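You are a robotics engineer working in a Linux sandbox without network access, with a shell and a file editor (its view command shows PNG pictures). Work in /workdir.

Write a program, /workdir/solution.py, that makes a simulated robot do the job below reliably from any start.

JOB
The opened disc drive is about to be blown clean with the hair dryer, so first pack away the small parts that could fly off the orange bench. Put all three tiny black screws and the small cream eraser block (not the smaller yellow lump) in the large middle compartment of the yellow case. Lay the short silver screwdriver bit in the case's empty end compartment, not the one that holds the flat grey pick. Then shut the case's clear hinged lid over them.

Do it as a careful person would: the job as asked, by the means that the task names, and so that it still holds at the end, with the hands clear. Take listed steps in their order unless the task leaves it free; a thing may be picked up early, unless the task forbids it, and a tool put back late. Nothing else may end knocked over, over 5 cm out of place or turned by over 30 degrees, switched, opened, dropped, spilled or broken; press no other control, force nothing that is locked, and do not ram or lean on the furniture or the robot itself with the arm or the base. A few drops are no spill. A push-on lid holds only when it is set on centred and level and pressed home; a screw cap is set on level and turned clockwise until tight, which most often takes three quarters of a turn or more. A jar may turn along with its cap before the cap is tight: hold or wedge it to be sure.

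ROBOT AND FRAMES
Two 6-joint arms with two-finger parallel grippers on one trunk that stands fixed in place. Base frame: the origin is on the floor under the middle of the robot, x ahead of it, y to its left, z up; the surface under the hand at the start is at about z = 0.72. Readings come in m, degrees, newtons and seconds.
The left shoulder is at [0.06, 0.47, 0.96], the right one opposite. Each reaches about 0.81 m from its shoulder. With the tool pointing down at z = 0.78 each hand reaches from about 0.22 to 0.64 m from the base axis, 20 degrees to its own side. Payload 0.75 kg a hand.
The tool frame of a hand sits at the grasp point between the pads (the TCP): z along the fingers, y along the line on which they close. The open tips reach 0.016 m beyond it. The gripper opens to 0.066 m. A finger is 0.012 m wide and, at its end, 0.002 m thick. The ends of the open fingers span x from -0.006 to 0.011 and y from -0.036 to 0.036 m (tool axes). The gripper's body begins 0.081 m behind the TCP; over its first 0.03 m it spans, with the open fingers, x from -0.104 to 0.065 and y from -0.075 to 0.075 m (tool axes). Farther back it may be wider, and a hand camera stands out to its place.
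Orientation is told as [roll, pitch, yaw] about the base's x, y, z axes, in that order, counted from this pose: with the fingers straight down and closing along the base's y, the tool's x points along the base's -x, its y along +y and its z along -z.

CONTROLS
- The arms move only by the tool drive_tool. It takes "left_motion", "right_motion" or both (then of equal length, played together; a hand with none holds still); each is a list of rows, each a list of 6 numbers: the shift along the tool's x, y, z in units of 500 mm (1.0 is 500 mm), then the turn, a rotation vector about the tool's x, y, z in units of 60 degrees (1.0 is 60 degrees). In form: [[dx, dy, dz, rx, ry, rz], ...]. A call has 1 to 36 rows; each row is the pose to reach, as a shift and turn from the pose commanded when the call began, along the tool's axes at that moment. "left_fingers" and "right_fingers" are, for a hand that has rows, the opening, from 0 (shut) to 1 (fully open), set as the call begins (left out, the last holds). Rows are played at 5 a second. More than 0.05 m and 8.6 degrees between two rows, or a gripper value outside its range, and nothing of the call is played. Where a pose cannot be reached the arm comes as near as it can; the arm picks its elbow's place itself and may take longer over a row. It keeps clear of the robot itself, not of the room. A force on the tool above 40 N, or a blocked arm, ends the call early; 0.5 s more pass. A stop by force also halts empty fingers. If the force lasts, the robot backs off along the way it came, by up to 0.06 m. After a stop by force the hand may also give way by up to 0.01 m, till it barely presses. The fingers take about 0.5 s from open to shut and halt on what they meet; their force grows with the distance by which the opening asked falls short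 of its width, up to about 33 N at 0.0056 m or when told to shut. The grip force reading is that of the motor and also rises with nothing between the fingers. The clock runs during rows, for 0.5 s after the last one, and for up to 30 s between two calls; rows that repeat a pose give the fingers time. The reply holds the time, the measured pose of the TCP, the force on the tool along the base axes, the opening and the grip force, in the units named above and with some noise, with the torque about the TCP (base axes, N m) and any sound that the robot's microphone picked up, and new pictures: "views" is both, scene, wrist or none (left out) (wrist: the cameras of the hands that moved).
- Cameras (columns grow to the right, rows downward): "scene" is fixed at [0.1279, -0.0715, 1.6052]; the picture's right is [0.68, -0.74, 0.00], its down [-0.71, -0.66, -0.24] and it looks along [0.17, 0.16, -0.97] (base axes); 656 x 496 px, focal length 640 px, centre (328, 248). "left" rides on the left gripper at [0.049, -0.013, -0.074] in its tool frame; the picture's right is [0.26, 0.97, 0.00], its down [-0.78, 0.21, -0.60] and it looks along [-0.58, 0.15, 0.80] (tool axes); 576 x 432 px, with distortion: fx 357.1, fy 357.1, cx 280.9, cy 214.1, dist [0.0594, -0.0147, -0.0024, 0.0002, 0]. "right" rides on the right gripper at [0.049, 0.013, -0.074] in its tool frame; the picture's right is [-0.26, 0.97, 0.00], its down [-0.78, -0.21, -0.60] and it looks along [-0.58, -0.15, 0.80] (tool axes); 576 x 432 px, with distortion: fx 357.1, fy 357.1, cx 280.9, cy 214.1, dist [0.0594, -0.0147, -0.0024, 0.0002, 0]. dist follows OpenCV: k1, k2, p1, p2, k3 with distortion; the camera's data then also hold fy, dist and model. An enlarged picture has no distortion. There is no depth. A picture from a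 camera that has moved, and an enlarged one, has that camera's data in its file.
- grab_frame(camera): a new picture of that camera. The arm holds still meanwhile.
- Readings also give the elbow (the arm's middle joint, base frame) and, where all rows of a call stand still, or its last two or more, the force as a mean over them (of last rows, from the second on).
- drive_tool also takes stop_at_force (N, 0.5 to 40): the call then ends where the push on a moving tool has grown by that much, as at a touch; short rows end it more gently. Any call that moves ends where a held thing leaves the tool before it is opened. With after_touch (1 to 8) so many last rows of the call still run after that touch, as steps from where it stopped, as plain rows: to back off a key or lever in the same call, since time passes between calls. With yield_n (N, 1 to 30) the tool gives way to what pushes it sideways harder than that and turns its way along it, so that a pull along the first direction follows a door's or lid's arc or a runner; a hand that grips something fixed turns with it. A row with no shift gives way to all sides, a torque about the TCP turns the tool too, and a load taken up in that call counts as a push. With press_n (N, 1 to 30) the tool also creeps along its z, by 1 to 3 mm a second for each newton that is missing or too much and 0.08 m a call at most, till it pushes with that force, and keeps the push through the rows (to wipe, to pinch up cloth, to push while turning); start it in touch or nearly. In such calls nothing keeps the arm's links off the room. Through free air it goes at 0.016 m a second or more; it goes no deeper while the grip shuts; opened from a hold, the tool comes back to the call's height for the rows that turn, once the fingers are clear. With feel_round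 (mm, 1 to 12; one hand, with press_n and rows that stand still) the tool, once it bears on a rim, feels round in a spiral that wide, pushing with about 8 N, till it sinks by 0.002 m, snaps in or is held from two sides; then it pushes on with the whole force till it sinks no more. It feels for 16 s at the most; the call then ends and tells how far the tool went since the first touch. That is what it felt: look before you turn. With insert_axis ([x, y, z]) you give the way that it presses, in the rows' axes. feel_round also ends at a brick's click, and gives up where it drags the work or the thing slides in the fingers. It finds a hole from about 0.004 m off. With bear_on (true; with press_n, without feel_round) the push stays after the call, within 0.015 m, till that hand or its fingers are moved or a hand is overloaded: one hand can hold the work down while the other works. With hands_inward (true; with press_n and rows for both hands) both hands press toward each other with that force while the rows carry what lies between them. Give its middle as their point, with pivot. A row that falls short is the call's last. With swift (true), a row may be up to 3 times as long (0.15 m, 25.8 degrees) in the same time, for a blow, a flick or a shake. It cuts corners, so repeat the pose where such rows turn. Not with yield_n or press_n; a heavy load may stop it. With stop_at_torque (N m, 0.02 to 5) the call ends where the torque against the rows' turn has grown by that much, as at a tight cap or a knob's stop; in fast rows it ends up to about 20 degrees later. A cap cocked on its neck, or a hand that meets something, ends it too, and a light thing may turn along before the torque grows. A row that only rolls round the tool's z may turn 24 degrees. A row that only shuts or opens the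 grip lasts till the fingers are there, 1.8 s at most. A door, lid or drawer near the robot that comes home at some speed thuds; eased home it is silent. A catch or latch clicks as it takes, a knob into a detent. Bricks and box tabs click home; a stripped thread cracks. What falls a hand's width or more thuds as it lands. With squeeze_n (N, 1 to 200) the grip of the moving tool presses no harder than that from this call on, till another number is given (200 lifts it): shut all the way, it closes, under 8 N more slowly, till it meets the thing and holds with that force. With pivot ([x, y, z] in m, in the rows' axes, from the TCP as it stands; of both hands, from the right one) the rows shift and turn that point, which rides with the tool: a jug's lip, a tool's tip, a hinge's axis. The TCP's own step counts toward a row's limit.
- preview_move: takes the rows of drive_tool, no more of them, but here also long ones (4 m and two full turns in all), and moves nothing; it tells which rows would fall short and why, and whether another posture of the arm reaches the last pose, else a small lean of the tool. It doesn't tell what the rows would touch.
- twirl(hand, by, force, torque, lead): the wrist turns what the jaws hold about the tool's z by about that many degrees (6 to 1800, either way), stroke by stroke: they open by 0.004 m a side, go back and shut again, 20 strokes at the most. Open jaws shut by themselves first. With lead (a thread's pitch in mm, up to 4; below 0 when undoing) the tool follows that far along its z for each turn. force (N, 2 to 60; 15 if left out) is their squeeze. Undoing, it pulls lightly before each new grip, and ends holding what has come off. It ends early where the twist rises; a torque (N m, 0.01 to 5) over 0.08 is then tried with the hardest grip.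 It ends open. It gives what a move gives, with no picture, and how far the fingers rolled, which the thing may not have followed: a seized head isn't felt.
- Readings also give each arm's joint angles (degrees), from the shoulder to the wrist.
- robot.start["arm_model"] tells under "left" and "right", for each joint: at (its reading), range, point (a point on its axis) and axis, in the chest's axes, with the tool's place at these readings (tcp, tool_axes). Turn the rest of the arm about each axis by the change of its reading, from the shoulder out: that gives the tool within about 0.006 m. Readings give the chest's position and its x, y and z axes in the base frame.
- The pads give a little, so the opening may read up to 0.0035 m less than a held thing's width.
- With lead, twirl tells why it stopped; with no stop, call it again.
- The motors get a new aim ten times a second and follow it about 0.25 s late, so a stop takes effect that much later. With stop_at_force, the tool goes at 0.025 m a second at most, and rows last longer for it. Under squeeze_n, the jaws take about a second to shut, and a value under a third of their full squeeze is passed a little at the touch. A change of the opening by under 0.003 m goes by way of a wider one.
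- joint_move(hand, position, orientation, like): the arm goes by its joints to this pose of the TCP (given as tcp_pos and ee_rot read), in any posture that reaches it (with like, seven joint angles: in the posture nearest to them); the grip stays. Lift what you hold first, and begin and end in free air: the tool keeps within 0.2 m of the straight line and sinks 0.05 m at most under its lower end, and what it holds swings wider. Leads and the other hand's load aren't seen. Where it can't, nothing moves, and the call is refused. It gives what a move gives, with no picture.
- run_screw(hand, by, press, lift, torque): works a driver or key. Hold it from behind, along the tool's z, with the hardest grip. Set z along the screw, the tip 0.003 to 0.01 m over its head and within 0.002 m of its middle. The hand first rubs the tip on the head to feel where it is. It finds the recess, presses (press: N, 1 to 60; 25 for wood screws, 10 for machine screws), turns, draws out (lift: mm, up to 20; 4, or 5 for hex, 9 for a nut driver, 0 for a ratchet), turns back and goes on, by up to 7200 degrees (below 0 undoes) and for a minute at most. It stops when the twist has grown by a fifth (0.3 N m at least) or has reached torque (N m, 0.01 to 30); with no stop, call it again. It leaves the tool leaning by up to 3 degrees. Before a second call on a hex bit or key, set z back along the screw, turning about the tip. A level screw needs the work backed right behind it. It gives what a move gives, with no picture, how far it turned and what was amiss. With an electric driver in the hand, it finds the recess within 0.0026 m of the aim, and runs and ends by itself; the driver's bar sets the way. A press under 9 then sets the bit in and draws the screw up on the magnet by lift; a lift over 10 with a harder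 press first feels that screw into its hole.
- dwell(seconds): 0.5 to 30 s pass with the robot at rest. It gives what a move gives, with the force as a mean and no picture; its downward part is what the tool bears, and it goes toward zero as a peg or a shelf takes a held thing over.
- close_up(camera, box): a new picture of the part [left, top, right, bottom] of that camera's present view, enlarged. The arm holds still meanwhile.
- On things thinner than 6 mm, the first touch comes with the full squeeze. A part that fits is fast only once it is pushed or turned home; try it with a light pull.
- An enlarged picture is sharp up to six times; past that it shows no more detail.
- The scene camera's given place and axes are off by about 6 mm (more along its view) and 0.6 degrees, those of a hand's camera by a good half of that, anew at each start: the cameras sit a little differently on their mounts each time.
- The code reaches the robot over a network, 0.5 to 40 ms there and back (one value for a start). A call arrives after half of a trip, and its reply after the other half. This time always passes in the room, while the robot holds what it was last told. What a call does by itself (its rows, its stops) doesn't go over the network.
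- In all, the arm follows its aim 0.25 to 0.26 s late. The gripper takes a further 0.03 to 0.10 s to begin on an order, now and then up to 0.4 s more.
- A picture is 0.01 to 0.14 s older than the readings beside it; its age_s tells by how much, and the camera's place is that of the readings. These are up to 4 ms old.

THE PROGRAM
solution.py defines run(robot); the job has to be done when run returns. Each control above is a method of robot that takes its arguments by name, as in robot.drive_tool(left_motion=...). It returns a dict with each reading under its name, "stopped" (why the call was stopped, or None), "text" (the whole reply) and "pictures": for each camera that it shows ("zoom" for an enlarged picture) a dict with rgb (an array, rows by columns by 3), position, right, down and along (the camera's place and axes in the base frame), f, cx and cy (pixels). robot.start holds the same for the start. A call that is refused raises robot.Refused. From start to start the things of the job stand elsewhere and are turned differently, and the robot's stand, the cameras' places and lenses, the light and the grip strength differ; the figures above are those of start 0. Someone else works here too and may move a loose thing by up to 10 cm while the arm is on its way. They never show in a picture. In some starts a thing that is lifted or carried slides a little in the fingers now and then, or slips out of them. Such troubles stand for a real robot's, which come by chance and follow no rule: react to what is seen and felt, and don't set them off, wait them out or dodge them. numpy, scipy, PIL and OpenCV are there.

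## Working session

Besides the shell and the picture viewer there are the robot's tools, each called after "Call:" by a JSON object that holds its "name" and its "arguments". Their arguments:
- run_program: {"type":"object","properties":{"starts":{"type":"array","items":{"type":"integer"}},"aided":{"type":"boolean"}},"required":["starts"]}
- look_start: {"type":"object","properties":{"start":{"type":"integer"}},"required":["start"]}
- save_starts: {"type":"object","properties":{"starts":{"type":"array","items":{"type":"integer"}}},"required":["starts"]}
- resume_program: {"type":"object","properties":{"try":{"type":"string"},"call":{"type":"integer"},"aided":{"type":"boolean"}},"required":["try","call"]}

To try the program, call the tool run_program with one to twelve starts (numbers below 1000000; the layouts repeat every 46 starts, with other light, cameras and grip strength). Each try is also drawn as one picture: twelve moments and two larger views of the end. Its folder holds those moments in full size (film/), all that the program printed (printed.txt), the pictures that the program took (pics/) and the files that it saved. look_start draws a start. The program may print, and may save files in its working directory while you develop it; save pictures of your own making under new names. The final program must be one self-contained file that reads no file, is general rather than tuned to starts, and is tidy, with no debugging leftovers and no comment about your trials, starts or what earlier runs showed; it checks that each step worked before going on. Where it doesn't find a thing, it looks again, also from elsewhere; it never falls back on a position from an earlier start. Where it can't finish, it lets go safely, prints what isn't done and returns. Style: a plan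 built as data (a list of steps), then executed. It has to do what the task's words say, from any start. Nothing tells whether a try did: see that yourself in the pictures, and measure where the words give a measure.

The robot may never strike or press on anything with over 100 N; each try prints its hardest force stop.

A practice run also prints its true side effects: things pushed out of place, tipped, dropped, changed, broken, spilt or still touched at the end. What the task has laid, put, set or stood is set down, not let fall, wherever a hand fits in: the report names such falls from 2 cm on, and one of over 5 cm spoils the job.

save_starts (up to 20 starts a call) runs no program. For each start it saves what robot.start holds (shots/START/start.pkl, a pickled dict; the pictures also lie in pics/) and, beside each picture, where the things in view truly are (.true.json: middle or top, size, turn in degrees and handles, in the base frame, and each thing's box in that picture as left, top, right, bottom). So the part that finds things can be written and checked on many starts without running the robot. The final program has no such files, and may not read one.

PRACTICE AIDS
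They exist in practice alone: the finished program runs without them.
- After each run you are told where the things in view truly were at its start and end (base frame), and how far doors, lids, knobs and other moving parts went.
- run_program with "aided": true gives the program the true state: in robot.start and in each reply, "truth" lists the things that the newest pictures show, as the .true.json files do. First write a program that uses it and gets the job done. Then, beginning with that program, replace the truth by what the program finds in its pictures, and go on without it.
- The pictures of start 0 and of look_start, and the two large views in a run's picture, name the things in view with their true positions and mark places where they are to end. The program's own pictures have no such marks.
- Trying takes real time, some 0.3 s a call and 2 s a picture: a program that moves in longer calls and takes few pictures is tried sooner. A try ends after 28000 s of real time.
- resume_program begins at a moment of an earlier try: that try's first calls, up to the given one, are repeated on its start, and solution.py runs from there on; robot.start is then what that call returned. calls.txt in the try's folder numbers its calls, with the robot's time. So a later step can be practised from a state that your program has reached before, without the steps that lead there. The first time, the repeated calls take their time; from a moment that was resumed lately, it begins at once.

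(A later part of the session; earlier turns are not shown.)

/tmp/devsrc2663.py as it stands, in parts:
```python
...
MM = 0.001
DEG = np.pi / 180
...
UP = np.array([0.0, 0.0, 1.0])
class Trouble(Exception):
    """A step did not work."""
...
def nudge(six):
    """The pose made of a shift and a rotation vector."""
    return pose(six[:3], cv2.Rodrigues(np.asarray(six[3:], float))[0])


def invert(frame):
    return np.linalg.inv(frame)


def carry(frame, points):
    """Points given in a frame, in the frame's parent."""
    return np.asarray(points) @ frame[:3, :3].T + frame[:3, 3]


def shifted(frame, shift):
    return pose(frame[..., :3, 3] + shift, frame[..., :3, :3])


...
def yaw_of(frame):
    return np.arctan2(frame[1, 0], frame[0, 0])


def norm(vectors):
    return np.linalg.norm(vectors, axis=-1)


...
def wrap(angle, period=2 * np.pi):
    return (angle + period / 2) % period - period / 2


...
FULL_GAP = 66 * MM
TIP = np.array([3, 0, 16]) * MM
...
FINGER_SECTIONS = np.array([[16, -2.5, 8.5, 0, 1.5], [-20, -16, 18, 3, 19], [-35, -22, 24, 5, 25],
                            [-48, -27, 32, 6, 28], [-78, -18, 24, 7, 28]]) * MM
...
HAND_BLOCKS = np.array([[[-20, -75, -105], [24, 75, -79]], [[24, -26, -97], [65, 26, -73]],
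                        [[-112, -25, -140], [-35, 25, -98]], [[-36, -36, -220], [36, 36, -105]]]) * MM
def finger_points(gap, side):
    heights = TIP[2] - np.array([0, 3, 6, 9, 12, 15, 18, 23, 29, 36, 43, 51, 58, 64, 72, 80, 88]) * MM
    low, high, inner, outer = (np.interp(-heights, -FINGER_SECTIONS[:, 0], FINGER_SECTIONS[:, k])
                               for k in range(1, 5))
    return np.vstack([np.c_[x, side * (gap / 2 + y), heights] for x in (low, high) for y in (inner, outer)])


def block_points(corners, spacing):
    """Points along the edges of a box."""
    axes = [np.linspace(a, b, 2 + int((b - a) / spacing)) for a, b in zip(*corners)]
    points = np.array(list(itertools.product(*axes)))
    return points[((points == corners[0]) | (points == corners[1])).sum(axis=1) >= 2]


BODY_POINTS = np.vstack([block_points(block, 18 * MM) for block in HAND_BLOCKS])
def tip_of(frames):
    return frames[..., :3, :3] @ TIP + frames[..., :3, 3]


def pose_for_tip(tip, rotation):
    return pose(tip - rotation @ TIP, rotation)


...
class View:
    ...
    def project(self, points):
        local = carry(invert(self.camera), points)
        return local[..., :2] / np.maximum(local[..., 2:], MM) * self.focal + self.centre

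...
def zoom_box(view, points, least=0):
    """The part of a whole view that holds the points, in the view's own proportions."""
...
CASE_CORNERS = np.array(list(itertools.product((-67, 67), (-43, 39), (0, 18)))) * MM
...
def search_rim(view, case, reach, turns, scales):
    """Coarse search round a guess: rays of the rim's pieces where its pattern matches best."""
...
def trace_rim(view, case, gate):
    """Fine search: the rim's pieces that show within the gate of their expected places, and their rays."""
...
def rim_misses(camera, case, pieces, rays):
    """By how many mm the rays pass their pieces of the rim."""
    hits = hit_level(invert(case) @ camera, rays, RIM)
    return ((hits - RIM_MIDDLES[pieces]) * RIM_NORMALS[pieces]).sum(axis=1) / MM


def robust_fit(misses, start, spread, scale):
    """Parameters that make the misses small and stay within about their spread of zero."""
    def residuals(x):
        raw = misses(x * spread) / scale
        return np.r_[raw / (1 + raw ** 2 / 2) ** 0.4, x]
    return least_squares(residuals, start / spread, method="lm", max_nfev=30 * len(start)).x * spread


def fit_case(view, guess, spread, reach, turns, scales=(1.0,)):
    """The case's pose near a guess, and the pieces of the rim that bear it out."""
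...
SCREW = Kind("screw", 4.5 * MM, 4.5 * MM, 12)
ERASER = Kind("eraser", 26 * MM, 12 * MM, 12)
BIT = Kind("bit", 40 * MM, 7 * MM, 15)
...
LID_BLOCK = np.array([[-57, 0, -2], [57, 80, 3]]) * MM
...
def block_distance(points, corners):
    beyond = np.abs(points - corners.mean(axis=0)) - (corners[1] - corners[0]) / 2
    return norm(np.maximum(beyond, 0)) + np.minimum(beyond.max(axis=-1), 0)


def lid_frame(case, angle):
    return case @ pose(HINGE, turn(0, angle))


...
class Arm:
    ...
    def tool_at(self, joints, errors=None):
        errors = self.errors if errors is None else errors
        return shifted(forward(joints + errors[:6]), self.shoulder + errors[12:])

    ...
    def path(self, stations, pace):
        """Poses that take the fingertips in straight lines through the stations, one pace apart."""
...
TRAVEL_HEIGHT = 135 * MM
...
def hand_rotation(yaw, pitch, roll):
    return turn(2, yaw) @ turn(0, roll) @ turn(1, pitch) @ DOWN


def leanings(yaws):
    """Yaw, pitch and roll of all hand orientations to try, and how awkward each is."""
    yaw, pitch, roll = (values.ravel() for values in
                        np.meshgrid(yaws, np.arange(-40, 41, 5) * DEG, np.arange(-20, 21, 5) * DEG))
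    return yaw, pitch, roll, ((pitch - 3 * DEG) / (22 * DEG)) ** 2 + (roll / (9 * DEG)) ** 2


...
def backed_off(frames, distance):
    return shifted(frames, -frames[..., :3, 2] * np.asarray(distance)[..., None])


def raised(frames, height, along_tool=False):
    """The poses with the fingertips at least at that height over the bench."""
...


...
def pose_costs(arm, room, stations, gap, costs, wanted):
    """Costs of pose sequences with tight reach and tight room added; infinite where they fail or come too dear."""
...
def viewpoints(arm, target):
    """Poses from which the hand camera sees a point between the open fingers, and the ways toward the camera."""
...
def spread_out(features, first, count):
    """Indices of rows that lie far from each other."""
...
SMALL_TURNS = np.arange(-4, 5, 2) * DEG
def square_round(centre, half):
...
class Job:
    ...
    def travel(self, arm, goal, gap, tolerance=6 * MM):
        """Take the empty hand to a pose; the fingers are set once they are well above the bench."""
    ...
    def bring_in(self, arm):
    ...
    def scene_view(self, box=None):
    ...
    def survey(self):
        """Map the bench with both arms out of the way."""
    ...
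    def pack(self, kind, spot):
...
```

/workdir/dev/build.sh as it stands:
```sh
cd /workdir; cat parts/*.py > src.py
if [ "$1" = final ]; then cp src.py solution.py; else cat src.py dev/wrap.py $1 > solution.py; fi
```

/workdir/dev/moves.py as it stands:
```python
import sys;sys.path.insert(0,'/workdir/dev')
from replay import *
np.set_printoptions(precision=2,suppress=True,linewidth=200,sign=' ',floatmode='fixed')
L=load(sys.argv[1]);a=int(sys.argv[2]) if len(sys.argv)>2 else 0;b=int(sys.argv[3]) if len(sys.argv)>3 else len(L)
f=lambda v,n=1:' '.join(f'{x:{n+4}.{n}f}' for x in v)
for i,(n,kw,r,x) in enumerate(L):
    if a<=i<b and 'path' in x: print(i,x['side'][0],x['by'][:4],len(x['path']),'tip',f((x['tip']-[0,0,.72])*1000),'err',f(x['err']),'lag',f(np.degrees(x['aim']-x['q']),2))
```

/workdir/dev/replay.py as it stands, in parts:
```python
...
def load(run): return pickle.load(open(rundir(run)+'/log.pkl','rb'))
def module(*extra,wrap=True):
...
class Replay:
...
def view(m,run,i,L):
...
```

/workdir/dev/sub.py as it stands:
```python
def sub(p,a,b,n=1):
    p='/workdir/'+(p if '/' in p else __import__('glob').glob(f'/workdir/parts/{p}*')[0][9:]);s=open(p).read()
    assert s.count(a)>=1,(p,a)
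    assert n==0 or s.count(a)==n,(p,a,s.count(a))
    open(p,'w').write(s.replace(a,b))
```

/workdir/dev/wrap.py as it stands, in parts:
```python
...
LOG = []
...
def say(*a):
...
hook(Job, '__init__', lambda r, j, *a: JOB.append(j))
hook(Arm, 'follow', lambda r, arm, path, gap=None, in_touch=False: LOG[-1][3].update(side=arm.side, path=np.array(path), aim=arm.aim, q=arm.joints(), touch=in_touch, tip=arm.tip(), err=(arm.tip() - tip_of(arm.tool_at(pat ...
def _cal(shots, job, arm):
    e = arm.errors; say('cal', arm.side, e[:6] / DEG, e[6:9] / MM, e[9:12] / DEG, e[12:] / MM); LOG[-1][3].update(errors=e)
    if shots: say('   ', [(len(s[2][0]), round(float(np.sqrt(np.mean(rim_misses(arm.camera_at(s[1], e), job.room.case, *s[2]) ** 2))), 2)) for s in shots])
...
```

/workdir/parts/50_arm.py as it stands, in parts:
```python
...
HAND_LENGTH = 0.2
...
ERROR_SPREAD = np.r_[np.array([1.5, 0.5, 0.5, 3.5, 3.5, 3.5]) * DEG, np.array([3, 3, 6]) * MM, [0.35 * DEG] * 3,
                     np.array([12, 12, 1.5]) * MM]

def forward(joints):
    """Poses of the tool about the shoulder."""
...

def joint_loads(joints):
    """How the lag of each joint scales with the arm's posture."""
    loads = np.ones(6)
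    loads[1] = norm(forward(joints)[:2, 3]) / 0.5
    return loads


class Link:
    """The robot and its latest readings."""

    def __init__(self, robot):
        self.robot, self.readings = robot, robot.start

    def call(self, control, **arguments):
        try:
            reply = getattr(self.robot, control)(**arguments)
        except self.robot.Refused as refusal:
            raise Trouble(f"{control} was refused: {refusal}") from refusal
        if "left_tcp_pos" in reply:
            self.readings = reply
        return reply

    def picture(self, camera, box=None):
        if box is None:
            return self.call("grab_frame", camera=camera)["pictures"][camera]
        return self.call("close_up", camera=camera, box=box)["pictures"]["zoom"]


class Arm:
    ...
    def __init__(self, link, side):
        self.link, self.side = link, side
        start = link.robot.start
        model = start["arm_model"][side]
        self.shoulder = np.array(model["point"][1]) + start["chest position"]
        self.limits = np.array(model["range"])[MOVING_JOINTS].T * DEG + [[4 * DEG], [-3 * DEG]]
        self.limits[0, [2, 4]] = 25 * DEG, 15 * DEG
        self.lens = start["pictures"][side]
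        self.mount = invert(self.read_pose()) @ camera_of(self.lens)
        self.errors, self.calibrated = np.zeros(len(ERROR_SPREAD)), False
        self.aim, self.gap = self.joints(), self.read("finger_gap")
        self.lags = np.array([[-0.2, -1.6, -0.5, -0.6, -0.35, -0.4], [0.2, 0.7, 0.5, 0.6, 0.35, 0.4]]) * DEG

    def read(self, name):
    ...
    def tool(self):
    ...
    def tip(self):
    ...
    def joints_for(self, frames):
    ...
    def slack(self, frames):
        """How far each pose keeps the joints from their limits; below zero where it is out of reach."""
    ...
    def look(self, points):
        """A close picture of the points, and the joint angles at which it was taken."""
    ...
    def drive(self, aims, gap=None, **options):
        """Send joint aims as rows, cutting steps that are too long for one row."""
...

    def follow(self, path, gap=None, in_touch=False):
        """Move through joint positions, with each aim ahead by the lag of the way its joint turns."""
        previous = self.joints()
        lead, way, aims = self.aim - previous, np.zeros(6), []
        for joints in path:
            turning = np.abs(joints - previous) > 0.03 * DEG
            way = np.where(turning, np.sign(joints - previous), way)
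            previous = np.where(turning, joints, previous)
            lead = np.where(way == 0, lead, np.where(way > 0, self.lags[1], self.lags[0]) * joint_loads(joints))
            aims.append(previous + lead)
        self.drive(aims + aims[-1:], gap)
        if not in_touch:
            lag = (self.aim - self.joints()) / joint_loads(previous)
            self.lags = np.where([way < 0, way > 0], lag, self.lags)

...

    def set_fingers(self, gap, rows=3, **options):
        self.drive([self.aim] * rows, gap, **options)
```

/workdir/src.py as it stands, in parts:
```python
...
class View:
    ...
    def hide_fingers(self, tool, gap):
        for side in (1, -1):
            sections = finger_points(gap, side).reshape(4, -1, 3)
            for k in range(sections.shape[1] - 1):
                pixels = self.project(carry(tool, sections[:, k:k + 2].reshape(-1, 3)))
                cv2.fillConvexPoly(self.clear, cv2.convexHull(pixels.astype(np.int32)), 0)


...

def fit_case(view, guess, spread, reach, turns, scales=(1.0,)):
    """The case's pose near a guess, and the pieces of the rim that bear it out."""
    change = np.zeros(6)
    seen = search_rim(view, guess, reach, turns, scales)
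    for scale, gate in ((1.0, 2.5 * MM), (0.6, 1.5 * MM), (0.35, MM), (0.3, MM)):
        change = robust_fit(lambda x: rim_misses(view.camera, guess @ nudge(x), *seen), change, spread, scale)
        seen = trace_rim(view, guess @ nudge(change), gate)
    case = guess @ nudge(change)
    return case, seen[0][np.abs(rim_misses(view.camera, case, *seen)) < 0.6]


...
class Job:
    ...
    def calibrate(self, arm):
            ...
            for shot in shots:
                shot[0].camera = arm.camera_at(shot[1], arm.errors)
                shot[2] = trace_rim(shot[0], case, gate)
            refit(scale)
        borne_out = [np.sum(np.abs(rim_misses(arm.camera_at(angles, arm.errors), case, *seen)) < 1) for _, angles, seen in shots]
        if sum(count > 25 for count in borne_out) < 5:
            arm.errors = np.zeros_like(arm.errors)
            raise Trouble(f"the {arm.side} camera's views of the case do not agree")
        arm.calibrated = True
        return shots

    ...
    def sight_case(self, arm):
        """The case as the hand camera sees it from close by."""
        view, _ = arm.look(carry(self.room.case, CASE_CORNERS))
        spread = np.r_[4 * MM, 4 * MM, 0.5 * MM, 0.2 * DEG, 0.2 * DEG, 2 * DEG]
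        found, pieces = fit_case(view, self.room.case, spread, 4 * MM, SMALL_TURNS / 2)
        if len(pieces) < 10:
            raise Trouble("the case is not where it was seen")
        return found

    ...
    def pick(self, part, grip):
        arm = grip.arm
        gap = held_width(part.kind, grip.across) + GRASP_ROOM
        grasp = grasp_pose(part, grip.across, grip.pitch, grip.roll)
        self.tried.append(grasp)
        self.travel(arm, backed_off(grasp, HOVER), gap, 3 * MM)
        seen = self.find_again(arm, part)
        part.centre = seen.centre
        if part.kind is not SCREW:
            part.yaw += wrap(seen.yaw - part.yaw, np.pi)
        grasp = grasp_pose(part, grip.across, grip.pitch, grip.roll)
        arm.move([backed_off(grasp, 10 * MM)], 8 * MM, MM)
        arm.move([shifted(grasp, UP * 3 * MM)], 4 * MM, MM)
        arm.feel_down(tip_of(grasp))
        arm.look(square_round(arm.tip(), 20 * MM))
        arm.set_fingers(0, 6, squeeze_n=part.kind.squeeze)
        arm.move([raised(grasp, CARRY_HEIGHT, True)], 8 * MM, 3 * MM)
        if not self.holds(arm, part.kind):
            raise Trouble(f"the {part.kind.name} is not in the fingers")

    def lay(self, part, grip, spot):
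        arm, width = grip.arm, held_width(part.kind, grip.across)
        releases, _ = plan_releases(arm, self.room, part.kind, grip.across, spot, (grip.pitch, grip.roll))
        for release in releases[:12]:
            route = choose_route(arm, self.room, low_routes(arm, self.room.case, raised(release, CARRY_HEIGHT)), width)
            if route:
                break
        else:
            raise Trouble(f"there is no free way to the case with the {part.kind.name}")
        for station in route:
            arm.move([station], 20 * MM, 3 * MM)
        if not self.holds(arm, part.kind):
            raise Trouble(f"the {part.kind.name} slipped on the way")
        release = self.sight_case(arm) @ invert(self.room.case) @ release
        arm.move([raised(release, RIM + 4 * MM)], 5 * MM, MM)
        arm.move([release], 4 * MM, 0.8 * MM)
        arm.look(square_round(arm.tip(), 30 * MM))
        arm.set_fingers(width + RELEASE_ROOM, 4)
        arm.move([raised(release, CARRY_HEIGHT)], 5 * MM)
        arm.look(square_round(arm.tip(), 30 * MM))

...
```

View /workdir/view/a.png

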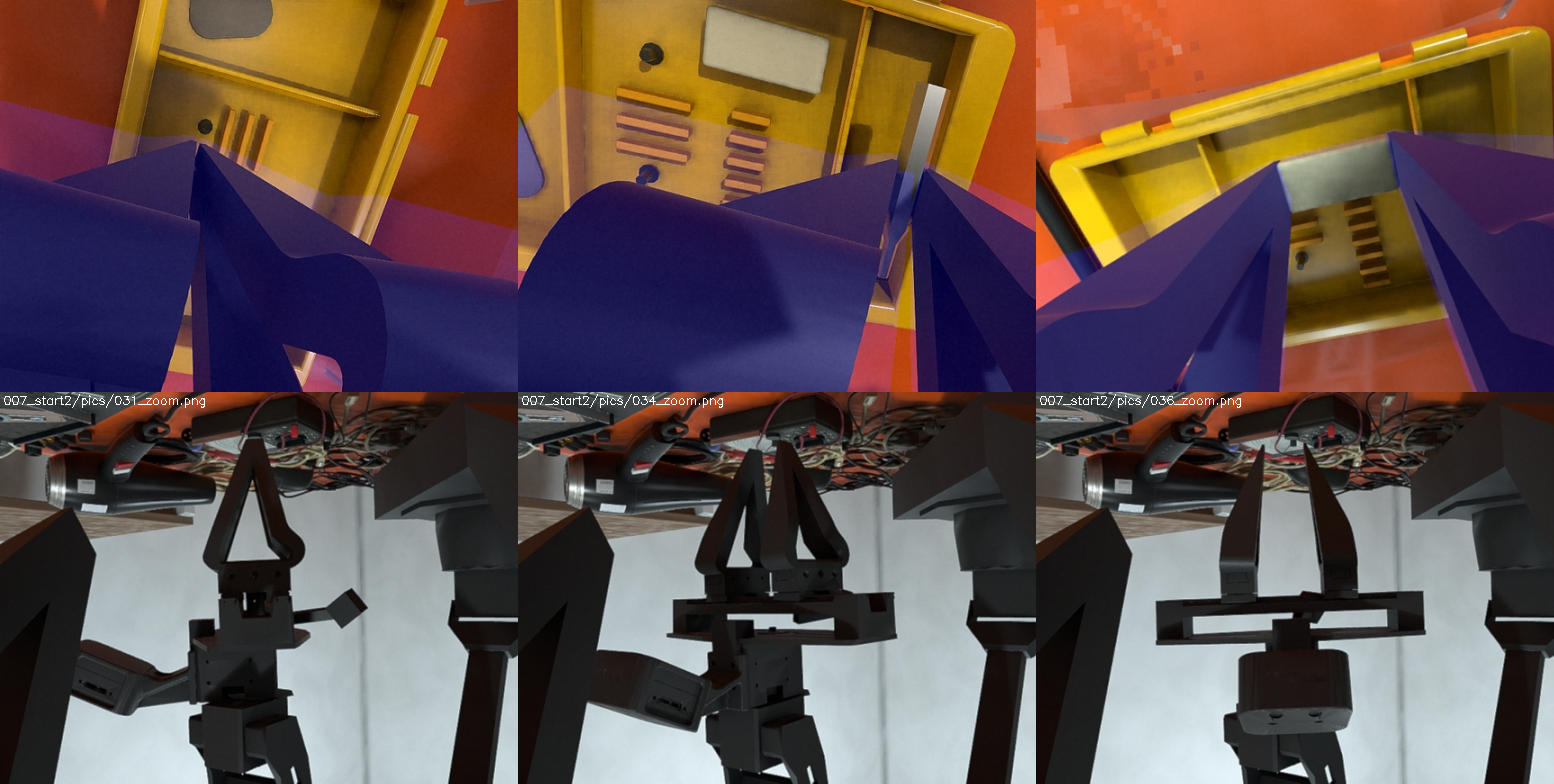

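```bash
cd /workdir && python3 - <<'E'
import sys;sys.path.insert(0,'dev')
from replay import *
m=module();globals().update({k:v for k,v in m.__dict__.items() if k[0]!='_'})
L=load('010*');case=L[12][3]['case']
for i in (48,59,62,101,123,149,156,159,185):
    if 'camera' not in L[i][3]: continue
    v=view(m,'010*',i,L);v.clear[:]=1;ch=np.zeros(6);spread=np.r_[3*MM,3*MM,1*MM,.2*DEG,.2*DEG,1.5*DEG]
    for sc,gate in ((1.5,4),(1,2.5),(.5,1.5)):
        seen=trace_rim(v,case@nudge(ch),gate*MM);ch=robust_fit(lambda x:rim_misses(v.camera,case@nudge(x),*seen),ch,spread,sc)
    print(i,L[i][3]['side'],ch[:3]/MM,ch[5]/DEG,(np.abs(rim_misses(v.camera,case@nudge(ch),*seen))<.6).sum(),len(seen[0]))
job=Job(Replay('010*'));A={a.side:a for a in job.arms};A['right'].errors=L[24][3]['errors'];A['left'].errors=L[76][3]['errors']
lid=carry(lid_frame(case,110*DEG),block_points(LID_BLOCK,4*MM))
for i in range(62,186):
    x=L[i][3]
    if 'path' in x:
        P=np.vstack([np.linspace(a,b,4)[1:] for a,b in zip(x['path'],x['path'][1:])]+[x['q'][None]]);d=[]
        for F in A[x['side']].tool_at(P):
            p=carry(invert(F),lid);lo,hi,_,out=(np.interp(-p[:,2],-FINGER_SECTIONS[:,0],FINGER_SECTIONS[:,k]) for k in range(1,5))
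            fd=np.max([lo-p[:,0],p[:,0]-hi,np.abs(p[:,1])-out-L[i][2][x['side']+'_finger_gap']/2,p[:,2]-.016],axis=0)
            d.append([block_distance(p,b).min() for b in HAND_BLOCKS]+[fd.min()])
        if np.min(d)<0.012: print(i,np.min(d,axis=0)/MM)
E
python3 dev/moves.py 010* 100 124;python3 dev/moves.py 010* 146 160
```

```text
48 right [-1.49  0.87 -0.22] -0.018715750563857974 21 23
59 right [ 0.06 -3.58 -0.25] 0.9573034315712386 3 3
62 right [-1.55  0.61 -0.03] -0.07538057879601553 7 8
101 left [-0.15 -0.17 -0.31] -0.3392575193701113 18 25
123 right [ 1.61 -0.2  -0.32] -0.26426791922740045 16 16
149 right [-0.78  0.38 -0.43] -0.07366858747046895 32 33
156 right [ 0.01 -1.72 -0.02] 0.4567951399388767 7 7
159 right [0.63 2.57 0.01] 0.3410717931455408 12 12
185 left [ 1.53  1.31 -0.03] 0.11755425073781917 12 14
106 [35.9  65.31 51.14 58.14  9.28]
108 [18.4  57.62 31.14 38.14  6.24]
109 [18.26 58.21 30.72 37.82  7.12]
110 [15.58 58.46 22.83 30.16  7.6 ]
111 [14.99 58.11 23.95 31.05  7.42]
112 [14.86 58.04 23.8  30.88  7.32]
113 [14.67 58.13 22.8  29.92  7.28]
117 [20.02 58.35 33.54 40.59  6.84]
150 [ 50.65  27.5  110.31  64.96  11.89]
152 [ 42.68  11.88 104.86  51.56  12.1 ]
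153 [ 44.75  11.89 106.99  52.87  14.73]
154 [ 44.81  11.94 107.13  52.96  14.87]
155 [ 44.43  11.84 106.76  52.67  14.34]
102 l move 6 tip 381.4 -49.4 134.7 err   2.2   3.5  -0.3 lag   0.08  -2.30   0.03  -0.51  -0.03   0.19
104 l move 22 tip 274.7 399.4 243.6 err  -2.3  -0.6  -0.4 lag  -0.54  -0.27   0.18   0.51   0.20  -0.97
105 r move 8 tip 283.1 -143.1 136.6 err  -0.2  -0.4   1.6 lag   0.03   0.74  -0.48   0.47  -0.07  -0.20
106 r move 6 tip 284.4 -144.1  29.8 err   1.2  -1.3  -0.2 lag   0.08   0.77   0.06   0.37  -0.01  -0.20
108 r move 3 tip 286.9 -143.3  10.5 err   1.9   0.9   0.5 lag   0.14   0.74  -0.27   0.59   0.05  -0.28
109 r edge 1 tip 285.7 -143.9   9.7 err   0.7   0.3  -0.3 lag   0.14  -1.05   0.41   0.41  -0.30  -0.06
110 r move 2 tip 284.0 -146.9   2.3 err  -1.0  -2.7  -0.7 lag   0.17   0.67   0.32   0.82  -0.43  -0.32
111 r edge 1 tip 285.5 -143.9   3.0 err   0.5   0.3  -0.1 lag   0.30   0.72  -0.37   0.52  -0.11  -0.17
112 r edge 1 tip 285.6 -143.3   2.8 err   0.6   0.9   1.3 lag   0.29   0.91  -0.38   0.44  -0.02  -0.12
113 r edge 1 tip 285.4 -142.4   1.8 err   0.4   1.9   1.9 lag   0.15   0.87  -0.11   0.58  -0.26  -0.37
117 r move 4 tip 283.3 -144.2  30.6 err  -1.7  -0.0  -1.4 lag  -0.07  -1.31   0.42   0.52   0.32  -0.64
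119 r move 8 tip 259.0 -50.0  30.0 err  -0.9   0.7  -2.0 lag   0.24   0.24   0.35   0.57  -0.39   0.09
120 r move 8 tip 378.2  18.6  30.2 err  -1.9  -0.4  -1.8 lag  -0.19   0.33  -0.06   0.54  -0.18   0.04
121 r move 6 tip 389.1 -84.8  31.3 err  -0.7   1.9  -0.7 lag  -0.28  -1.89   0.72   0.21  -0.49  -0.07
146 r move 24 tip 369.4 -87.0  31.7 err   1.6   3.5  -0.3 lag  -0.16  -0.05   0.38   0.16   0.26   0.15
147 r edge 1 tip 366.9 -91.9  31.9 err  -0.9  -1.4  -0.1 lag  -0.19  -1.79   0.51   0.27  -0.30  -0.17
150 r move 3 tip 368.4 -88.5  26.2 err   1.4   1.6   4.2 lag   0.15   0.58   0.19   0.09  -0.27   0.13
151 r edge 1 tip 367.1 -90.1  22.1 err   0.0  -0.0   0.1 lag   0.12   0.58   0.53   0.14  -0.32   0.03
152 r move 4 tip 365.4 -92.1   6.3 err  -1.7  -2.0   0.1 lag   0.10   0.79  -0.26   0.02  -0.40   0.12
153 r edge 1 tip 367.7 -89.4   6.0 err   0.6   0.7  -0.1 lag   0.09   0.67  -0.06   0.13  -0.39   0.01
154 r edge 1 tip 367.6 -89.2   6.0 err   0.5   0.9  -0.1 lag   0.08  -1.92   0.79   0.11  -0.43  -0.09
155 r edge 1 tip 367.2 -89.8   5.9 err   0.1   0.3  -0.3 lag   0.06  -2.00   0.89   0.16  -0.44  -0.13
158 r move 6 tip 363.9 -91.8  30.8 err  -3.1  -1.7  -1.2 lag  -0.17  -1.98   0.55   0.28  -0.02  -0.21
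```

```bash
cd /workdir && python3 - <<'E'
import sys;sys.path.insert(0,'dev')
from sub import sub
s=open('parts/50_arm.py').read()
a=s.index('def joint_loads');b=s.index('class Link')
s=s[:a]+'''def wrist_reach(joints):
    frame = forward(joints)
    return norm(frame[:2, 3] - frame[:2, 2] * HAND_LENGTH)


'''+s[b:]
a=s.index('    def follow(');b=s.index('    def set_fingers')
s=s[:a]+'''    def lag(self, joints, ways):
        """How far the joints trail their aims when they turn these ways; the shoulder's lag grows with the reach."""
        lag, extra_reach = ways * self.friction, wrist_reach(joints) - 0.43
        lag[1] = lag[1] * (1 + 1.8 * extra_reach) - 3 * DEG * extra_reach
        return lag

    def follow(self, path, gap=None):
        """Move through joint positions, with each aim ahead by the lag that its joint will have."""
        previous, aims = self.joints(), []
        lead = self.aim - previous - self.lag(previous, self.ways)
        for joints in path:
            turning = np.abs(joints - previous) > 0.05 * DEG
            self.ways = np.where(turning, np.sign(joints - previous), self.ways)
            previous = np.where(turning, joints, previous)
            aims.append(previous + lead + self.lag(previous, self.ways))
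        self.drive(aims + aims[-1:] * min(len(aims), 3), gap)

    def reset_aim(self):
        """Give the arm its present pose as its aim, since rows count from the aim."""
        self.aim, self.ways = self.joints(), np.zeros(6)
        self.link.call("joint_move", hand=self.side, position=self.read("tcp_pos"), orientation=self.read("ee_rot"),
                       like=self.read("joint angles"))

    def measure_friction(self):
        """Rock all joints to and fro and note how far they trail."""
        middle, lags = self.joints(), []
        for way in (-1, 1, -1, 1):
            self.ways = np.full(6, way)
            self.drive([middle + way * np.array([1, 2.5, 1.2, 1.5, 1.5, 1.5]) * DEG] * 4)
            lags.append(way * (self.aim - self.joints()))
        self.friction = np.clip(np.mean(lags, axis=0), 0, None)
        self.friction[1] /= 1 + 1.8 * (wrist_reach(middle) - 0.43)

    def edge_to(self, tip):
        """A small move of the fingertips with the wrist held still."""
        joints = self.joints()
        tips = tip_of(self.tool_at(joints + np.eye(4, 6, -1) * 1e-4))
        joints[:3] += np.linalg.solve((tips[1:] - tips[0]).T / 1e-4, tip - tips[0])
        self.follow([joints])

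    def move(self, stations, pace=35 * MM, tolerance=6 * MM, gap=None):
        if self.slack(np.array(stations)).min() < -2 * DEG:
            raise Trouble(f"the {self.side} arm cannot reach there")
        self.follow(self.joints_for(self.path(stations, pace)), gap)
        goal = tip_of(stations[-1])
        for _ in range(6):
            if norm(goal - self.tip()) < tolerance:
                return
            self.edge_to(goal)
        if norm(goal - self.tip()) > tolerance + 3 * MM:
            raise Trouble(f"the {self.side} arm does not get to its place")

    def feel_down(self, floor):
        """Lower the fingertips in small steps until they bear on something near the point, then ease off."""
        lead, owed = self.aim - self.joints(), 0.0
        while owed < 3 * MM and self.tip()[2] > floor[2] - 8 * MM:
            height = self.tip()[2]
            self.edge_to(np.r_[floor[:2], height - 1.8 * MM] if owed == 0 else self.tip() - UP * 1.8 * MM)
            owed = max(owed + self.tip()[2] - height + 1.8 * MM, 0)
            if owed < 0.7 * MM:
                lead, owed = self.aim - self.joints(), 0.0
        self.drive([np.r_[(self.joints() + lead)[:3], self.aim[3:]]])

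'''+s[b:]
open('parts/50_arm.py','w').write(s)
sub('50','''        self.lags = np.array([[-0.2, -1.6, -0.5, -0.6, -0.35, -0.4], [0.2, 0.7, 0.5, 0.6, 0.35, 0.4]]) * DEG
''','''        self.friction, self.ways = np.array([0.17, 1.1, 0.3, 0.2, 0.25, 0.2]) * DEG, np.zeros(6)
''')
sub('50','np.array([12, 12, 1.5])','np.array([12, 12, 0.3])')
sub('10','''            for k in range(sections.shape[1] - 1):
                pixels = self.project(carry(tool, sections[:, k:k + 2].reshape(-1, 3)))''','''            for k in range(sections.shape[1] - 1):
                pixels = self.project(carry(tool, sections[:, k:k + 2].reshape(-1, 3)))''')
sub('70','''        spread = np.r_[4 * MM, 4 * MM, 0.5 * MM, 0.2 * DEG, 0.2 * DEG, 2 * DEG]
        found, pieces = fit_case(view, self.room.case, spread, 4 * MM, SMALL_TURNS / 2)
        if len(pieces) < 10:''','''        view.clear[:] = 1
        spread = np.r_[2 * MM, 2 * MM, 0.5 * MM, 0.2 * DEG, 0.2 * DEG, 1.5 * DEG]
        found, pieces = refine_case(view, self.room.case, spread, trace_rim(view, self.room.case, 4 * MM))
        if len(pieces) < 8:''')
sub('20','''def fit_case(view, guess, spread, reach, turns, scales=(1.0,)):
    """The case's pose near a guess, and the pieces of the rim that bear it out."""
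    change = np.zeros(6)
    seen = search_rim(view, guess, reach, turns, scales)
''','''def fit_case(view, guess, spread, reach, turns, scales=(1.0,)):
    return refine_case(view, guess, spread, search_rim(view, guess, reach, turns, scales))


def refine_case(view, guess, spread, seen):
    """The case's pose near a guess, and the pieces of the rim that bear it out."""
    change = np.zeros(6)
''')
sub('70','''        arm.calibrated = True
''','''        arm.reset_aim()
        arm.measure_friction()
        arm.calibrated = True
''')
sub('70','arm.move([release], 4 * MM, 0.8 * MM)','arm.move([release], 3 * MM)')
sub('70','arm.set_fingers(0, 6,','arm.set_fingers(0.8 * MM, 6,')
sub('70','''        arm.move([backed_off(grasp, 10 * MM)], 8 * MM, MM)
        arm.move([shifted(grasp, UP * 3 * MM)], 4 * MM, MM)''','''        arm.move([backed_off(grasp, 11 * MM)], 6 * MM, 1.5 * MM)
        arm.move([shifted(grasp, UP * 3 * MM)], 3 * MM, 1.3 * MM)''')
sub('dev/wrap.py','path, gap=None, in_touch=False:','path, gap=None:');sub('dev/wrap.py','touch=in_touch,','ways=arm.ways,')
sub('dev/wrap.py',"e[12:] / MM);","e[12:] / MM, 'fr', arm.friction / DEG);")
E
cat > dev/x2.py <<'E'
def lid(job):
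    arm = job.arms[1]; job.bring_in(arm); case = job.room.case
    job.travel(arm, raised(arm.tool(), TRAVEL_HEIGHT), 0)
    for g in (8, 0.8, 8, 1.5, 0):
        arm.set_fingers(g * MM, 6); say('empty', g, arm.read('finger_gap'), arm.read('finger_force'))
    yaw, pitch, roll, costs = leanings(np.arange(0, 360, 15) * DEG + yaw_of(case))
    R = hand_rotation(yaw, pitch, roll)
    shape = np.vstack([finger_points(0, 1), finger_points(0, -1), BODY_POINTS]) - TIP
    def at(angle, off=0):
        F = lid_frame(case, angle); P = shape @ np.swapaxes(F[:3, :3].T @ R, -1, -2) + [0, 62 * MM, 0]
        d = np.where((P[..., 1] < 80 * MM) & (np.abs(P[..., 0]) < 57 * MM), -P[..., 2], 0).max(-1)
        return pose_for_tip(carry(F, [0, 62 * MM, 2 * MM + off]) + d[:, None] * F[:3, 2], R)
    angles = np.arange(110, -1, -10) * DEG
    path = np.array([at(a) for a in angles]); s0 = at(110 * DEG, 14 * MM)
    costs = np.where(arm.slack(path).min(0) > DEG, costs, np.inf)
    costs = pose_costs(arm, job.room, np.array([s0, raised(s0, TRAVEL_HEIGHT)]), 0, costs, 6 * MM); k = costs.argmin()
    say('lid', costs[k], (yaw[k] - yaw_of(case)) / DEG, pitch[k] / DEG, roll[k] / DEG)
    job.travel(arm, s0[k], 0)
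    box = zoom_box(job.scene_view(), square_round(case[:3, 3], 100 * MM))
    for a, f in zip(angles, path[:, k]):
        arm.move([f], 5 * MM, 1)
        say('  lid', round(a / DEG), carry(invert(case), arm.tip()) / MM, (arm.tip() - tip_of(f)) / MM, arm.read('force'))
        if round(a / DEG) in (100, 60, 20, 10, 0):
            arm.look(carry(case, CASE_CORNERS)); say('     ', [(t['name'], t.get('now'), t.get('centre')) for t in LOG[-1][2].get('truth', []) if t['name'] in ('clear case lid', 'screw case')])
    for n in range(5):
        arm.edge_to(arm.tip() - UP * 2 * MM); say('  press', carry(invert(case), arm.tip()) / MM, arm.read('force'))
        arm.look(carry(case, CASE_CORNERS)); say('     ', [(t['name'], t.get('now'), t.get('centre')) for t in LOG[-1][2].get('truth', []) if t['name'] in ('clear case lid', 'screw case')])
    arm.move([raised(arm.tool(), TRAVEL_HEIGHT)]); 
    frames, toward = viewpoints(arm, case[:3, 3])
    for k in spread_out(toward, toward[:, 2].argmax(), 3):
        arm.move([frames[k]], gap=FULL_GAP); arm.look(square_round(case[:3, 3], 85 * MM))
def trial(robot):
    job = Job(robot); job.survey()
    for kind, spot in [(SCREW, (12*MM, 20*MM, 0)), (SCREW, (-1*MM, 19*MM, 0)), (SCREW, (12*MM, -18*MM, 0)), (ERASER, (-12*MM, -19*MM, 0)), (BIT, (-46.8*MM, -1*MM, np.pi/2))]:
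        try: job.pack(kind, spot)
        except Trouble as t: say('TROUBLE', t)
    job.survey()
    lid(job)
    job.survey()
E
bash dev/build.sh dev/x2.py
```

```text
(no output)
```

Call:
{"name": "run_program", "arguments": {"starts": [3,41], "aided": true}}

```text
start 3: the program ran to its end; ended at 443 s after 318 calls; force stops 0; side effects: eraser was dropped, not set down; picture: runs/012_start3/film.png
truly, at the start (base frame, m): screw case middle well top [0.457, 0.073, 0.723], turned -45.0 degrees; laptop screw middle [0.308, 0.031, 0.723], turned 179.0 degrees; laptop screw middle [0.484, 0.014, 0.723], turned 162.0 degrees; eraser middle [0.298, 0.185, 0.723], turned -64.0 degrees; driver bit middle [0.322, 0.015, 0.723], turned -136.0 degrees; screw case near well top [0.428, 0.044, 0.723], turned -45.0 degrees; clear case lid middle [0.499, 0.038, 0.774], turned to 110.0 degrees (shut 0.0, open 180.0); laser sled middle [0.565, 0.404, 0.76], slid to 0.0 (shut 0.0, open 0.016); near memory clip middle [0.604, 0.268, 0.748], turned to 0.0 degrees (shut 0.0, open 4.0); drive spindle middle [0.602, 0.395, 0.76], turned to -0.0 degrees (shut 0.0, open 360.0); memory module middle [0.623, 0.298, 0.746], turned -40.0 degrees; disc drive middle [0.603, 0.394, 0.758], turned -56.0 degrees; disc tray middle [0.592, 0.41, 0.756], slid to 0.0 (shut 0.0, open 0.095); opened laptop middle [0.612, 0.302, 0.74], turned -40.0 degrees; black laptop lid middle [0.611, 0.301, 0.723], turned to -0.0 degrees (shut 0.0, open 125.0); far memory clip middle [0.649, 0.322, 0.748], turned to 0.0 degrees (shut 0.0, open 4.0)
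truly, at the end (base frame, m): screw case middle well top [0.45, 0.079, 0.723], turned -45.0 degrees; eraser middle [0.461, 0.056, 0.726], turned -132.0 degrees; driver bit middle [0.425, 0.048, 0.726], turned -45.0 degrees; screw case near well top [0.421, 0.049, 0.723], turned -45.0 degrees; clear case lid middle [0.453, 0.083, 0.739], turned to -0.0 degrees (shut 0.0, open 180.0); test lead middle [0.27, 0.447, 0.73]; laser sled middle [0.565, 0.404, 0.76], slid to 0.0 (shut 0.0, open 0.016); disc tray middle [0.592, 0.41, 0.756], slid to 0.0 (shut 0.0, open 0.095); drive spindle middle [0.602, 0.395, 0.76], turned to -0.0 degrees (shut 0.0, open 360.0); disc drive middle [0.603, 0.394, 0.758], turned -56.0 degrees; near memory clip middle [0.604, 0.268, 0.748], turned to 0.0 degrees (shut 0.0, open 4.0); prying pick middle [0.475, 0.124, 0.724], turned -45.0 degrees; rubber foot middle [0.57, 0.591, 0.727], turned -10.0 degrees; memory module middle [0.623, 0.298, 0.746], turned -40.0 degrees; black laptop lid middle [0.611, 0.301, 0.723], turned to -0.0 degrees (shut 0.0, open 125.0); opened laptop middle [0.612, 0.302, 0.74], turned -40.0 degrees
truly, parts that move: clear case lid turns from 0 (shut) to 180 (open) degrees: 110 at the start, -0 to 110.3 on the way, -0 at the end; laser sled slides from 0 (shut) to 16 (open) mm: 0 at the start, 0 to 0 on the way, 0 at the end; near memory clip turns from 0 (shut) to 4 (open) degrees: 0 at the start, 0 to 0 on the way, 0 at the end; drive spindle turns from 0 (shut) to 360 (open) degrees: -0 at the start, -0 to -0 on the way, -0 at the end; disc tray slides from 0 (shut) to 95 (open) mm: 0 at the start, 0 to 0 on the way, 0 at the end; black laptop lid turns from 0 (shut) to 125 (open) degrees: -0 at the start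, -0 to -0 on the way, -0 at the end; far memory clip turns from 0 (shut) to 4 (open) degrees: 0 at the start, 0 to 0 on the way, 0 at the end

start 41: the program ran to its end; ended at 275 s after 170 calls; force stops 0; side effects: white lead was pushed out of place; lead black was pushed out of place; picture: runs/012_start41/film.png
truly, at the start (base frame, m): screw case middle well top [0.528, 0.003, 0.723], turned -45.0 degrees; laptop screw middle [0.493, -0.17, 0.723], turned -9.0 degrees; eraser middle [0.387, 0.055, 0.723], turned -110.0 degrees; driver bit middle [0.266, 0.024, 0.723], turned -120.0 degrees; screw case near well top [0.499, -0.027, 0.723], turned -45.0 degrees; clear case lid middle [0.57, -0.032, 0.774], turned to 110.0 degrees (shut 0.0, open 180.0); red meter plug middle [0.378, 0.401, 0.758], turned -57.0 degrees; test lead middle [0.341, 0.377, 0.73]; prying pick middle [0.551, 0.049, 0.724], turned -45.0 degrees; screw case middle [0.53, 0.007, 0.729], turned -45.0 degrees; network plug middle [0.316, 0.395, 0.724], turned -92.0 degrees; zero knob middle [0.422, 0.433, 0.755], turned to -0.0 degrees (shut -90.0, open 90.0); range dial middle [0.378, 0.452, 0.756], turned to -0.0 degrees (shut 0.0, open 330.0); near memory clip middle [0.675, 0.198, 0.748], turned to 0.0 degrees (shut 0.0, open 4.0); laser sled middle [0.636, 0.333, 0.76], slid to 0.0 (shut 0.0, open 0.016); black meter plug middle [0.333, 0.47, 0.758], turned -57.0 degrees
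truly, at the end (base frame, m): screw case middle well top [0.526, 0.002, 0.723], turned -47.0 degrees; laptop screw middle [0.529, 0.021, 0.725], turned 22.0 degrees; laptop screw middle [0.519, 0.025, 0.725], turned -25.0 degrees; eraser middle [0.399, 0.023, 0.723], turned 148.0 degrees; driver bit middle [0.491, -0.023, 0.726], turned -43.0 degrees; screw case near well top [0.496, -0.026, 0.723], turned -47.0 degrees; clear case lid middle [0.568, -0.035, 0.773], turned to 113.3 degrees (shut 0.0, open 180.0); black meter plug middle [0.352, 0.428, 0.758], turned -41.0 degrees; barrel charging lead middle [0.322, 0.421, 0.742]; laptop charger middle [0.283, 0.426, 0.733], turned 135.0 degrees; usb plug middle [0.313, 0.395, 0.733], turned 135.0 degrees; range dial middle [0.4, 0.423, 0.756], turned to 0.0 degrees (shut 0.0, open 330.0); network plug middle [0.333, 0.433, 0.728], turned 92.0 degrees; red meter plug middle [0.414, 0.374, 0.758], turned -41.0 degrees; test lead middle [0.405, 0.452, 0.748]; barrel plug middle [0.26, 0.488, 0.725], turned 89.0 degrees
truly, parts that move: clear case lid turns from 0 (shut) to 180 (open) degrees: 110 at the start, 110 to 113.3 on the way, 113.3 at the end; zero knob turns from -90 (shut) to 90 (open) degrees: -0 at the start, -0 to -0 on the way, 0 at the end; range dial turns from 0 (shut) to 330 (open) degrees: -0 at the start, -0 to -0 on the way, 0 at the end; near memory clip turns from 0 (shut) to 4 (open) degrees: 0 at the start, 0 to 0 on the way, 0 at the end; laser sled slides from 0 (shut) to 16 (open) mm: 0 at the start, 0 to 0 on the way, 0 at the end; black laptop lid turns from 0 (shut) to 125 (open) degrees: -0 at the start, -0 to -0 on the way, -0 at the end; far memory clip turns from 0 (shut) to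 4 (open) degrees: 0 at the start, 0 to 0 on the way, 0 at the end; drive spindle turns from 0 (shut) to 360 (open) degrees: -0 at the start, -0 to -0 on the way, -0 at the end
~~~~~~^^
  File "solution.py", line 1092, in g
    t = time.process_time(); r = f(*a, **k); g.dt = time.process_time() - t
                                 ~^^^^^^^^^
  File "solution.py", line 933, in survey
    case = self.locate_case(whole)
  File "solution.py", line 921, in locate_case
    raise Trouble("the rim of the case does not show")
<run_path>.Trouble: the rim of the case does not show
```

```bash
cd /workdir && cat runs/012_*/dev.txt
```

```text
12 survey case [462.71  75.14] 44.8 lid 110 [('bit', 325, 12, 0.02), ('eraser', 301, 183, 0.04), ('screw', 376, 134, 0.15), ('screw', 486, 12, 0.18), ('screw', 310, 30, 0.2), ('screw', 699, 91, 0.49)]
12 grip screw [375.63 133.63] left [165.   5.   0.] 3.0 t 1.3
29 cal left [ 0.97 -0.26  0.02 -3.15  0.9  -3.66] [2.63 0.66 0.92] [-0.11  0.23  0.09] [5.87 0.27 0.06] fr [0.   1.13 0.34 0.44 0.23 0.  ]
29     [(62, 0.36), (62, 0.24), (62, 0.3), (61, 0.19), (60, 0.16), (54, 0.47)]
29 grip screw [375.63 133.63] left [60.  5.  0.] 3.0 t 1.0
36   seen screw [ 0.6 -0.6] 45.0
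47   touch [-0.06 -0.56  1.97]
52   holds True gap 0.0032 13.9
54   holds True gap 0.0032 14.9
55   case off [-0.02 -0.17  0.32] 0.1
64 grip screw [485.75  11.5 ] right [150.  40.   5.] 11.4 t 1.2
84 cal right [ 0.32  0.19 -0.06 -0.57  2.29 -1.13] [ 2.08  0.78 -0.84] [-0.02 -0.01 -0.05] [16.83 -8.45  0.07] fr [0.11 0.72 0.7  0.16 0.01 0.07]
84     [(62, 0.31), (62, 0.36), (62, 0.38), (62, 0.44), (62, 0.43), (62, 0.5)]
84 grip screw [485.75  11.5 ] right [150.  40.   5.] 10.7 t 1.2
95   seen screw [ 6.3 -5.4] -0.0
111   touch [-0.04 -1.55  0.28]
119   holds True gap 0.0 16.1
127   holds True gap 0.0 15.9
128   case off [-0.04 -0.28 -0.1 ] 0.1
135 TROUBLE the right arm does not get to its place
135 grip screw [310.5   29.75] left [330.   5.   0.] 3.2 t 0.8
142   seen screw [-0.35 -1.25] -45.0
157   touch [ 2.14 -0.26  2.04]
162   holds True gap 0.0032 13.9
169   holds True gap 0.0032 14.2
170   case off [-0.17  0.94  0.12] -0.5
177 TROUBLE the left arm does not get to its place
177 grip eraser [300.96 182.55] left [0. 5. 0.] 3.0 t 1.1
179    !! None ['heard: thud']
183   seen eraser [-1.32 -0.14] -0.0
193   touch [1.48 0.   1.8 ]
197   holds True gap 0.0112 12.9
200   holds True gap 0.0112 13.3
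201   case off [-0.55  0.98  0.27] -0.7
208 TROUBLE the left arm does not get to its place
208 grip bit [325.13  12.13] left [180.   0.   0.] 5.9 t 0.7
210    !! None ['heard: thud']
212   seen bit [-0.9 -1.5] -0.7
222   touch [ 0.7  -1.24  2.38]
226   holds True gap 0.0057 16.8
230   holds True gap 0.0057 17.0
231   case off [-0.17  0.26 -0.15] -0.8
255 survey case [454.83  77.47] 44.5 lid 110 [('screw', 485, 12, 0.17), ('screw', 700, 91, 0.5)]
257 empty 8 0.0085 0.0
258 empty 0.8 0.0 25.5
259 empty 8 0.008 0.0
260 empty 1.5 0.0014 0.0
261 empty 0 0.0 26.0
261 lid 1.3627570872447057 210.0 25.0 5.0
270   lid 110 [  5.51 -82.08  71.42] [5.16 2.62 2.76] [-18.2, -19.4, 3.1]
271   lid 100 [ -5.31 -66.36  64.  ] [ -4.93  -2.55 -11.19] [19.3, 19.1, -7.9]
272       [('clear case lid', 93.1, [0.483, 0.049, 0.777]), ('screw case', None, [0.452, 0.08, 0.729])]
273   lid 90 [  3.17 -53.    85.6 ] [2.24 2.24 6.6 ] [17.8, 18.2, -4.9]
274   lid 80 [ -4.25 -38.77  74.96] [-2.76 -3.26 -4.54] [-16.3, -19.7, 2.7]
275   lid 70 [  4.79 -25.6   85.88] [3.83 2.94 8.72] [-19.0, -24.5, 1.0]
276   lid 60 [ -3.95 -12.32  65.52] [-3.83 -1.74 -7.34] [-0.2, 0.0, 3.5]
277       [('clear case lid', 50.0, [0.464, 0.069, 0.769]), ('screw case', None, [0.452, 0.081, 0.729])]
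278   lid 50 [ 4.35 -3.89 74.05] [3.08 3.08 7.22] [-19.2, -26.7, 1.0]
279   lid 40 [-5.37  2.68 51.  ] [-2.5  -5.11 -8.15] [-11.1, -15.9, 4.1]
280   lid 30 [ 7.07 12.96 60.05] [3.65 6.37 9.08] [-19.3, -26.8, 3.6]
281   lid 20 [-4.78 16.17 38.3 ] [-3.56 -3.19 -3.51] [4.6, 5.3, 3.9]
282       [('clear case lid', 14.3, [0.454, 0.079, 0.749]), ('screw case', None, [0.452, 0.081, 0.729])]
283   lid 10 [ 4.32 19.68 36.14] [2.84 3.27 4.27] [-8.0, -14.2, 5.3]
284       [('clear case lid', 11.1, [0.453, 0.08, 0.747]), ('screw case', None, [0.452, 0.081, 0.729])]
285    !! None ['heard: click']
285   lid 0 [-2.34 18.85 22.  ] [-0.17 -3.17  0.56] [-5.3, -10.7, 7.9]
286       [('clear case lid', -0.0, [0.453, 0.081, 0.739]), ('screw case', None, [0.452, 0.081, 0.729])]
287   press [-0.19 19.57 22.5 ] [-12.5, -21.3, 7.1]
288       [('clear case lid', -0.0, [0.454, 0.083, 0.739]), ('screw case', None, [0.453, 0.083, 0.729])]
289   press [ 0.26 19.74 22.4 ] [-10.4, -18.0, 8.4]
290       [('clear case lid', -0.0, [0.454, 0.083, 0.739]), ('screw case', None, [0.453, 0.084, 0.729])]
291   press [ 1.47 20.2  22.41] [-0.4, -2.5, 7.4]
292       [('clear case lid', -0.0, [0.454, 0.084, 0.739]), ('screw case', None, [0.454, 0.085, 0.729])]
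293   press [ 1.55 20.25 22.21] [-12.5, -20.1, 10.2]
294       [('clear case lid', -0.0, [0.454, 0.084, 0.739]), ('screw case', None, [0.454, 0.085, 0.729])]
295   press [ 2.68 20.83 22.02] [-6.5, -11.6, 9.8]
296       [('clear case lid', -0.0, [0.455, 0.085, 0.739]), ('screw case', None, [0.455, 0.086, 0.729])]
318 survey case [455.45  80.48] 45.1 lid 110 [('screw', 485, 12, 0.17), ('screw', 700, 91, 0.5)]
12 survey case [535.59   1.5 ] 45.7 lid 110 [('bit', 271, 16, 0.02), ('bit', 501, 234, 0.03), ('eraser', 392, 48, 0.05), ('screw', 351, 33, 0.18), ('screw', 499, -176, 0.19), ('screw', 267, 432, 0.22), ('screw', 322, -30, 0.23), ('screw', 378, 386, 0.32), ('screw', 343, 437, 0.33)]
12 grip screw [350.53  32.69] left [0. 5. 0.] 5.8 t 1.4
29 cal left [ 0.66 -0.2   0.08 -1.08 -1.86 -4.05] [-2.49  1.44 -1.26] [-0.22  0.18  0.12] [-4.31 -6.84  0.01] fr [0.11 0.92 0.16 0.17 0.23 0.02]
29     [(58, 0.22), (62, 0.27), (62, 0.32), (62, 0.19), (62, 0.23), (59, 0.3)]
29 grip screw [350.53  32.69] left [30.  5.  0.] 5.7 t 1.0
34   seen screw [-0.   1.3] 21.8
41   touch [ 0.51 -1.4   1.87]
45   holds True gap 0.0033 14.2
48   holds True gap 0.0033 14.0
49   case off [-0.83 -1.18  0.06] 0.1
57 grip screw [ 499.   -176.25] right [330.   5.   0.] 5.4 t 0.6
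76 cal right [ 1.57  0.09 -0.14 -3.82 -0.88 -1.65] [ 2.53  0.61 -4.17] [ 0.28 -0.02 -0.08] [ 4.5  -4.41  0.01] fr [0.2  1.03 0.45 0.27 0.27 0.27]
76     [(61, 0.16), (62, 0.14), (62, 0.42), (62, 0.29), (60, 0.38), (60, 0.42)]
76 grip screw [ 499.   -176.25] right [195.   5.   0.] 5.4 t 0.6
81   seen screw [-0.5  0.6] -45.0
88   touch [0.3  0.98 0.07]
93   holds True gap 0.0033 11.7
97   holds True gap 0.0033 11.6
98   case off [-0.52  0.79  0.29] -2.2
106 grip screw [266.68 432.23] left [315.   5.   0.] 5.3 t 0.6
111   seen screw [-1.01  2.85] -6.9
116   touch [-0.55  0.28  3.23]
121   holds True gap 0.0033 13.4
124   holds True gap 0.0033 13.0
125   case off [-0.31  0.27 -0.29] -2.0
132 grip eraser [391.82  48.23] right [  0. -15.   0.] 8.2 t 1.0
137   seen eraser [ 14.43 -32.08] 78.5
137 TROUBLE the right arm cannot reach there
137 grip bit [271.19  16.39] left [180. -15.   0.] 9.4 t 0.8
143   seen bit [-2.7  -1.48] -2.2
150   touch [ 0.57 -1.23  2.1 ]
154   holds True gap 0.0056 17.0
157   holds True gap 0.0056 16.7
158   case off [-0.91  0.24 -0.27] -1.4
170 Traceback (most recent call last):
  File "solution.py", line 1120, in run
    (G.get('trial') or _run)(Recorder(robot))
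    ~~~~~~~~~~~~~~~~~~~~~~~~^^^^^^^^^^^^^^^^^
  File "solution.py", line 1161, in trial
    job.survey()
    ~~~~~~~~~~^^
  File "solution.py", line 1092, in g
    t = time.process_time(); r = f(*a, **k); g.dt = time.process_time() - t
                                 ~^^^^^^^^^
  File "solution.py", line 933, in survey
    case = self.locate_case(whole)
  File "solution.py", line 921, in locate_case
    raise Trouble("the rim of the case does not show")
<run_path>.Trouble: the rim of the case does not show
```

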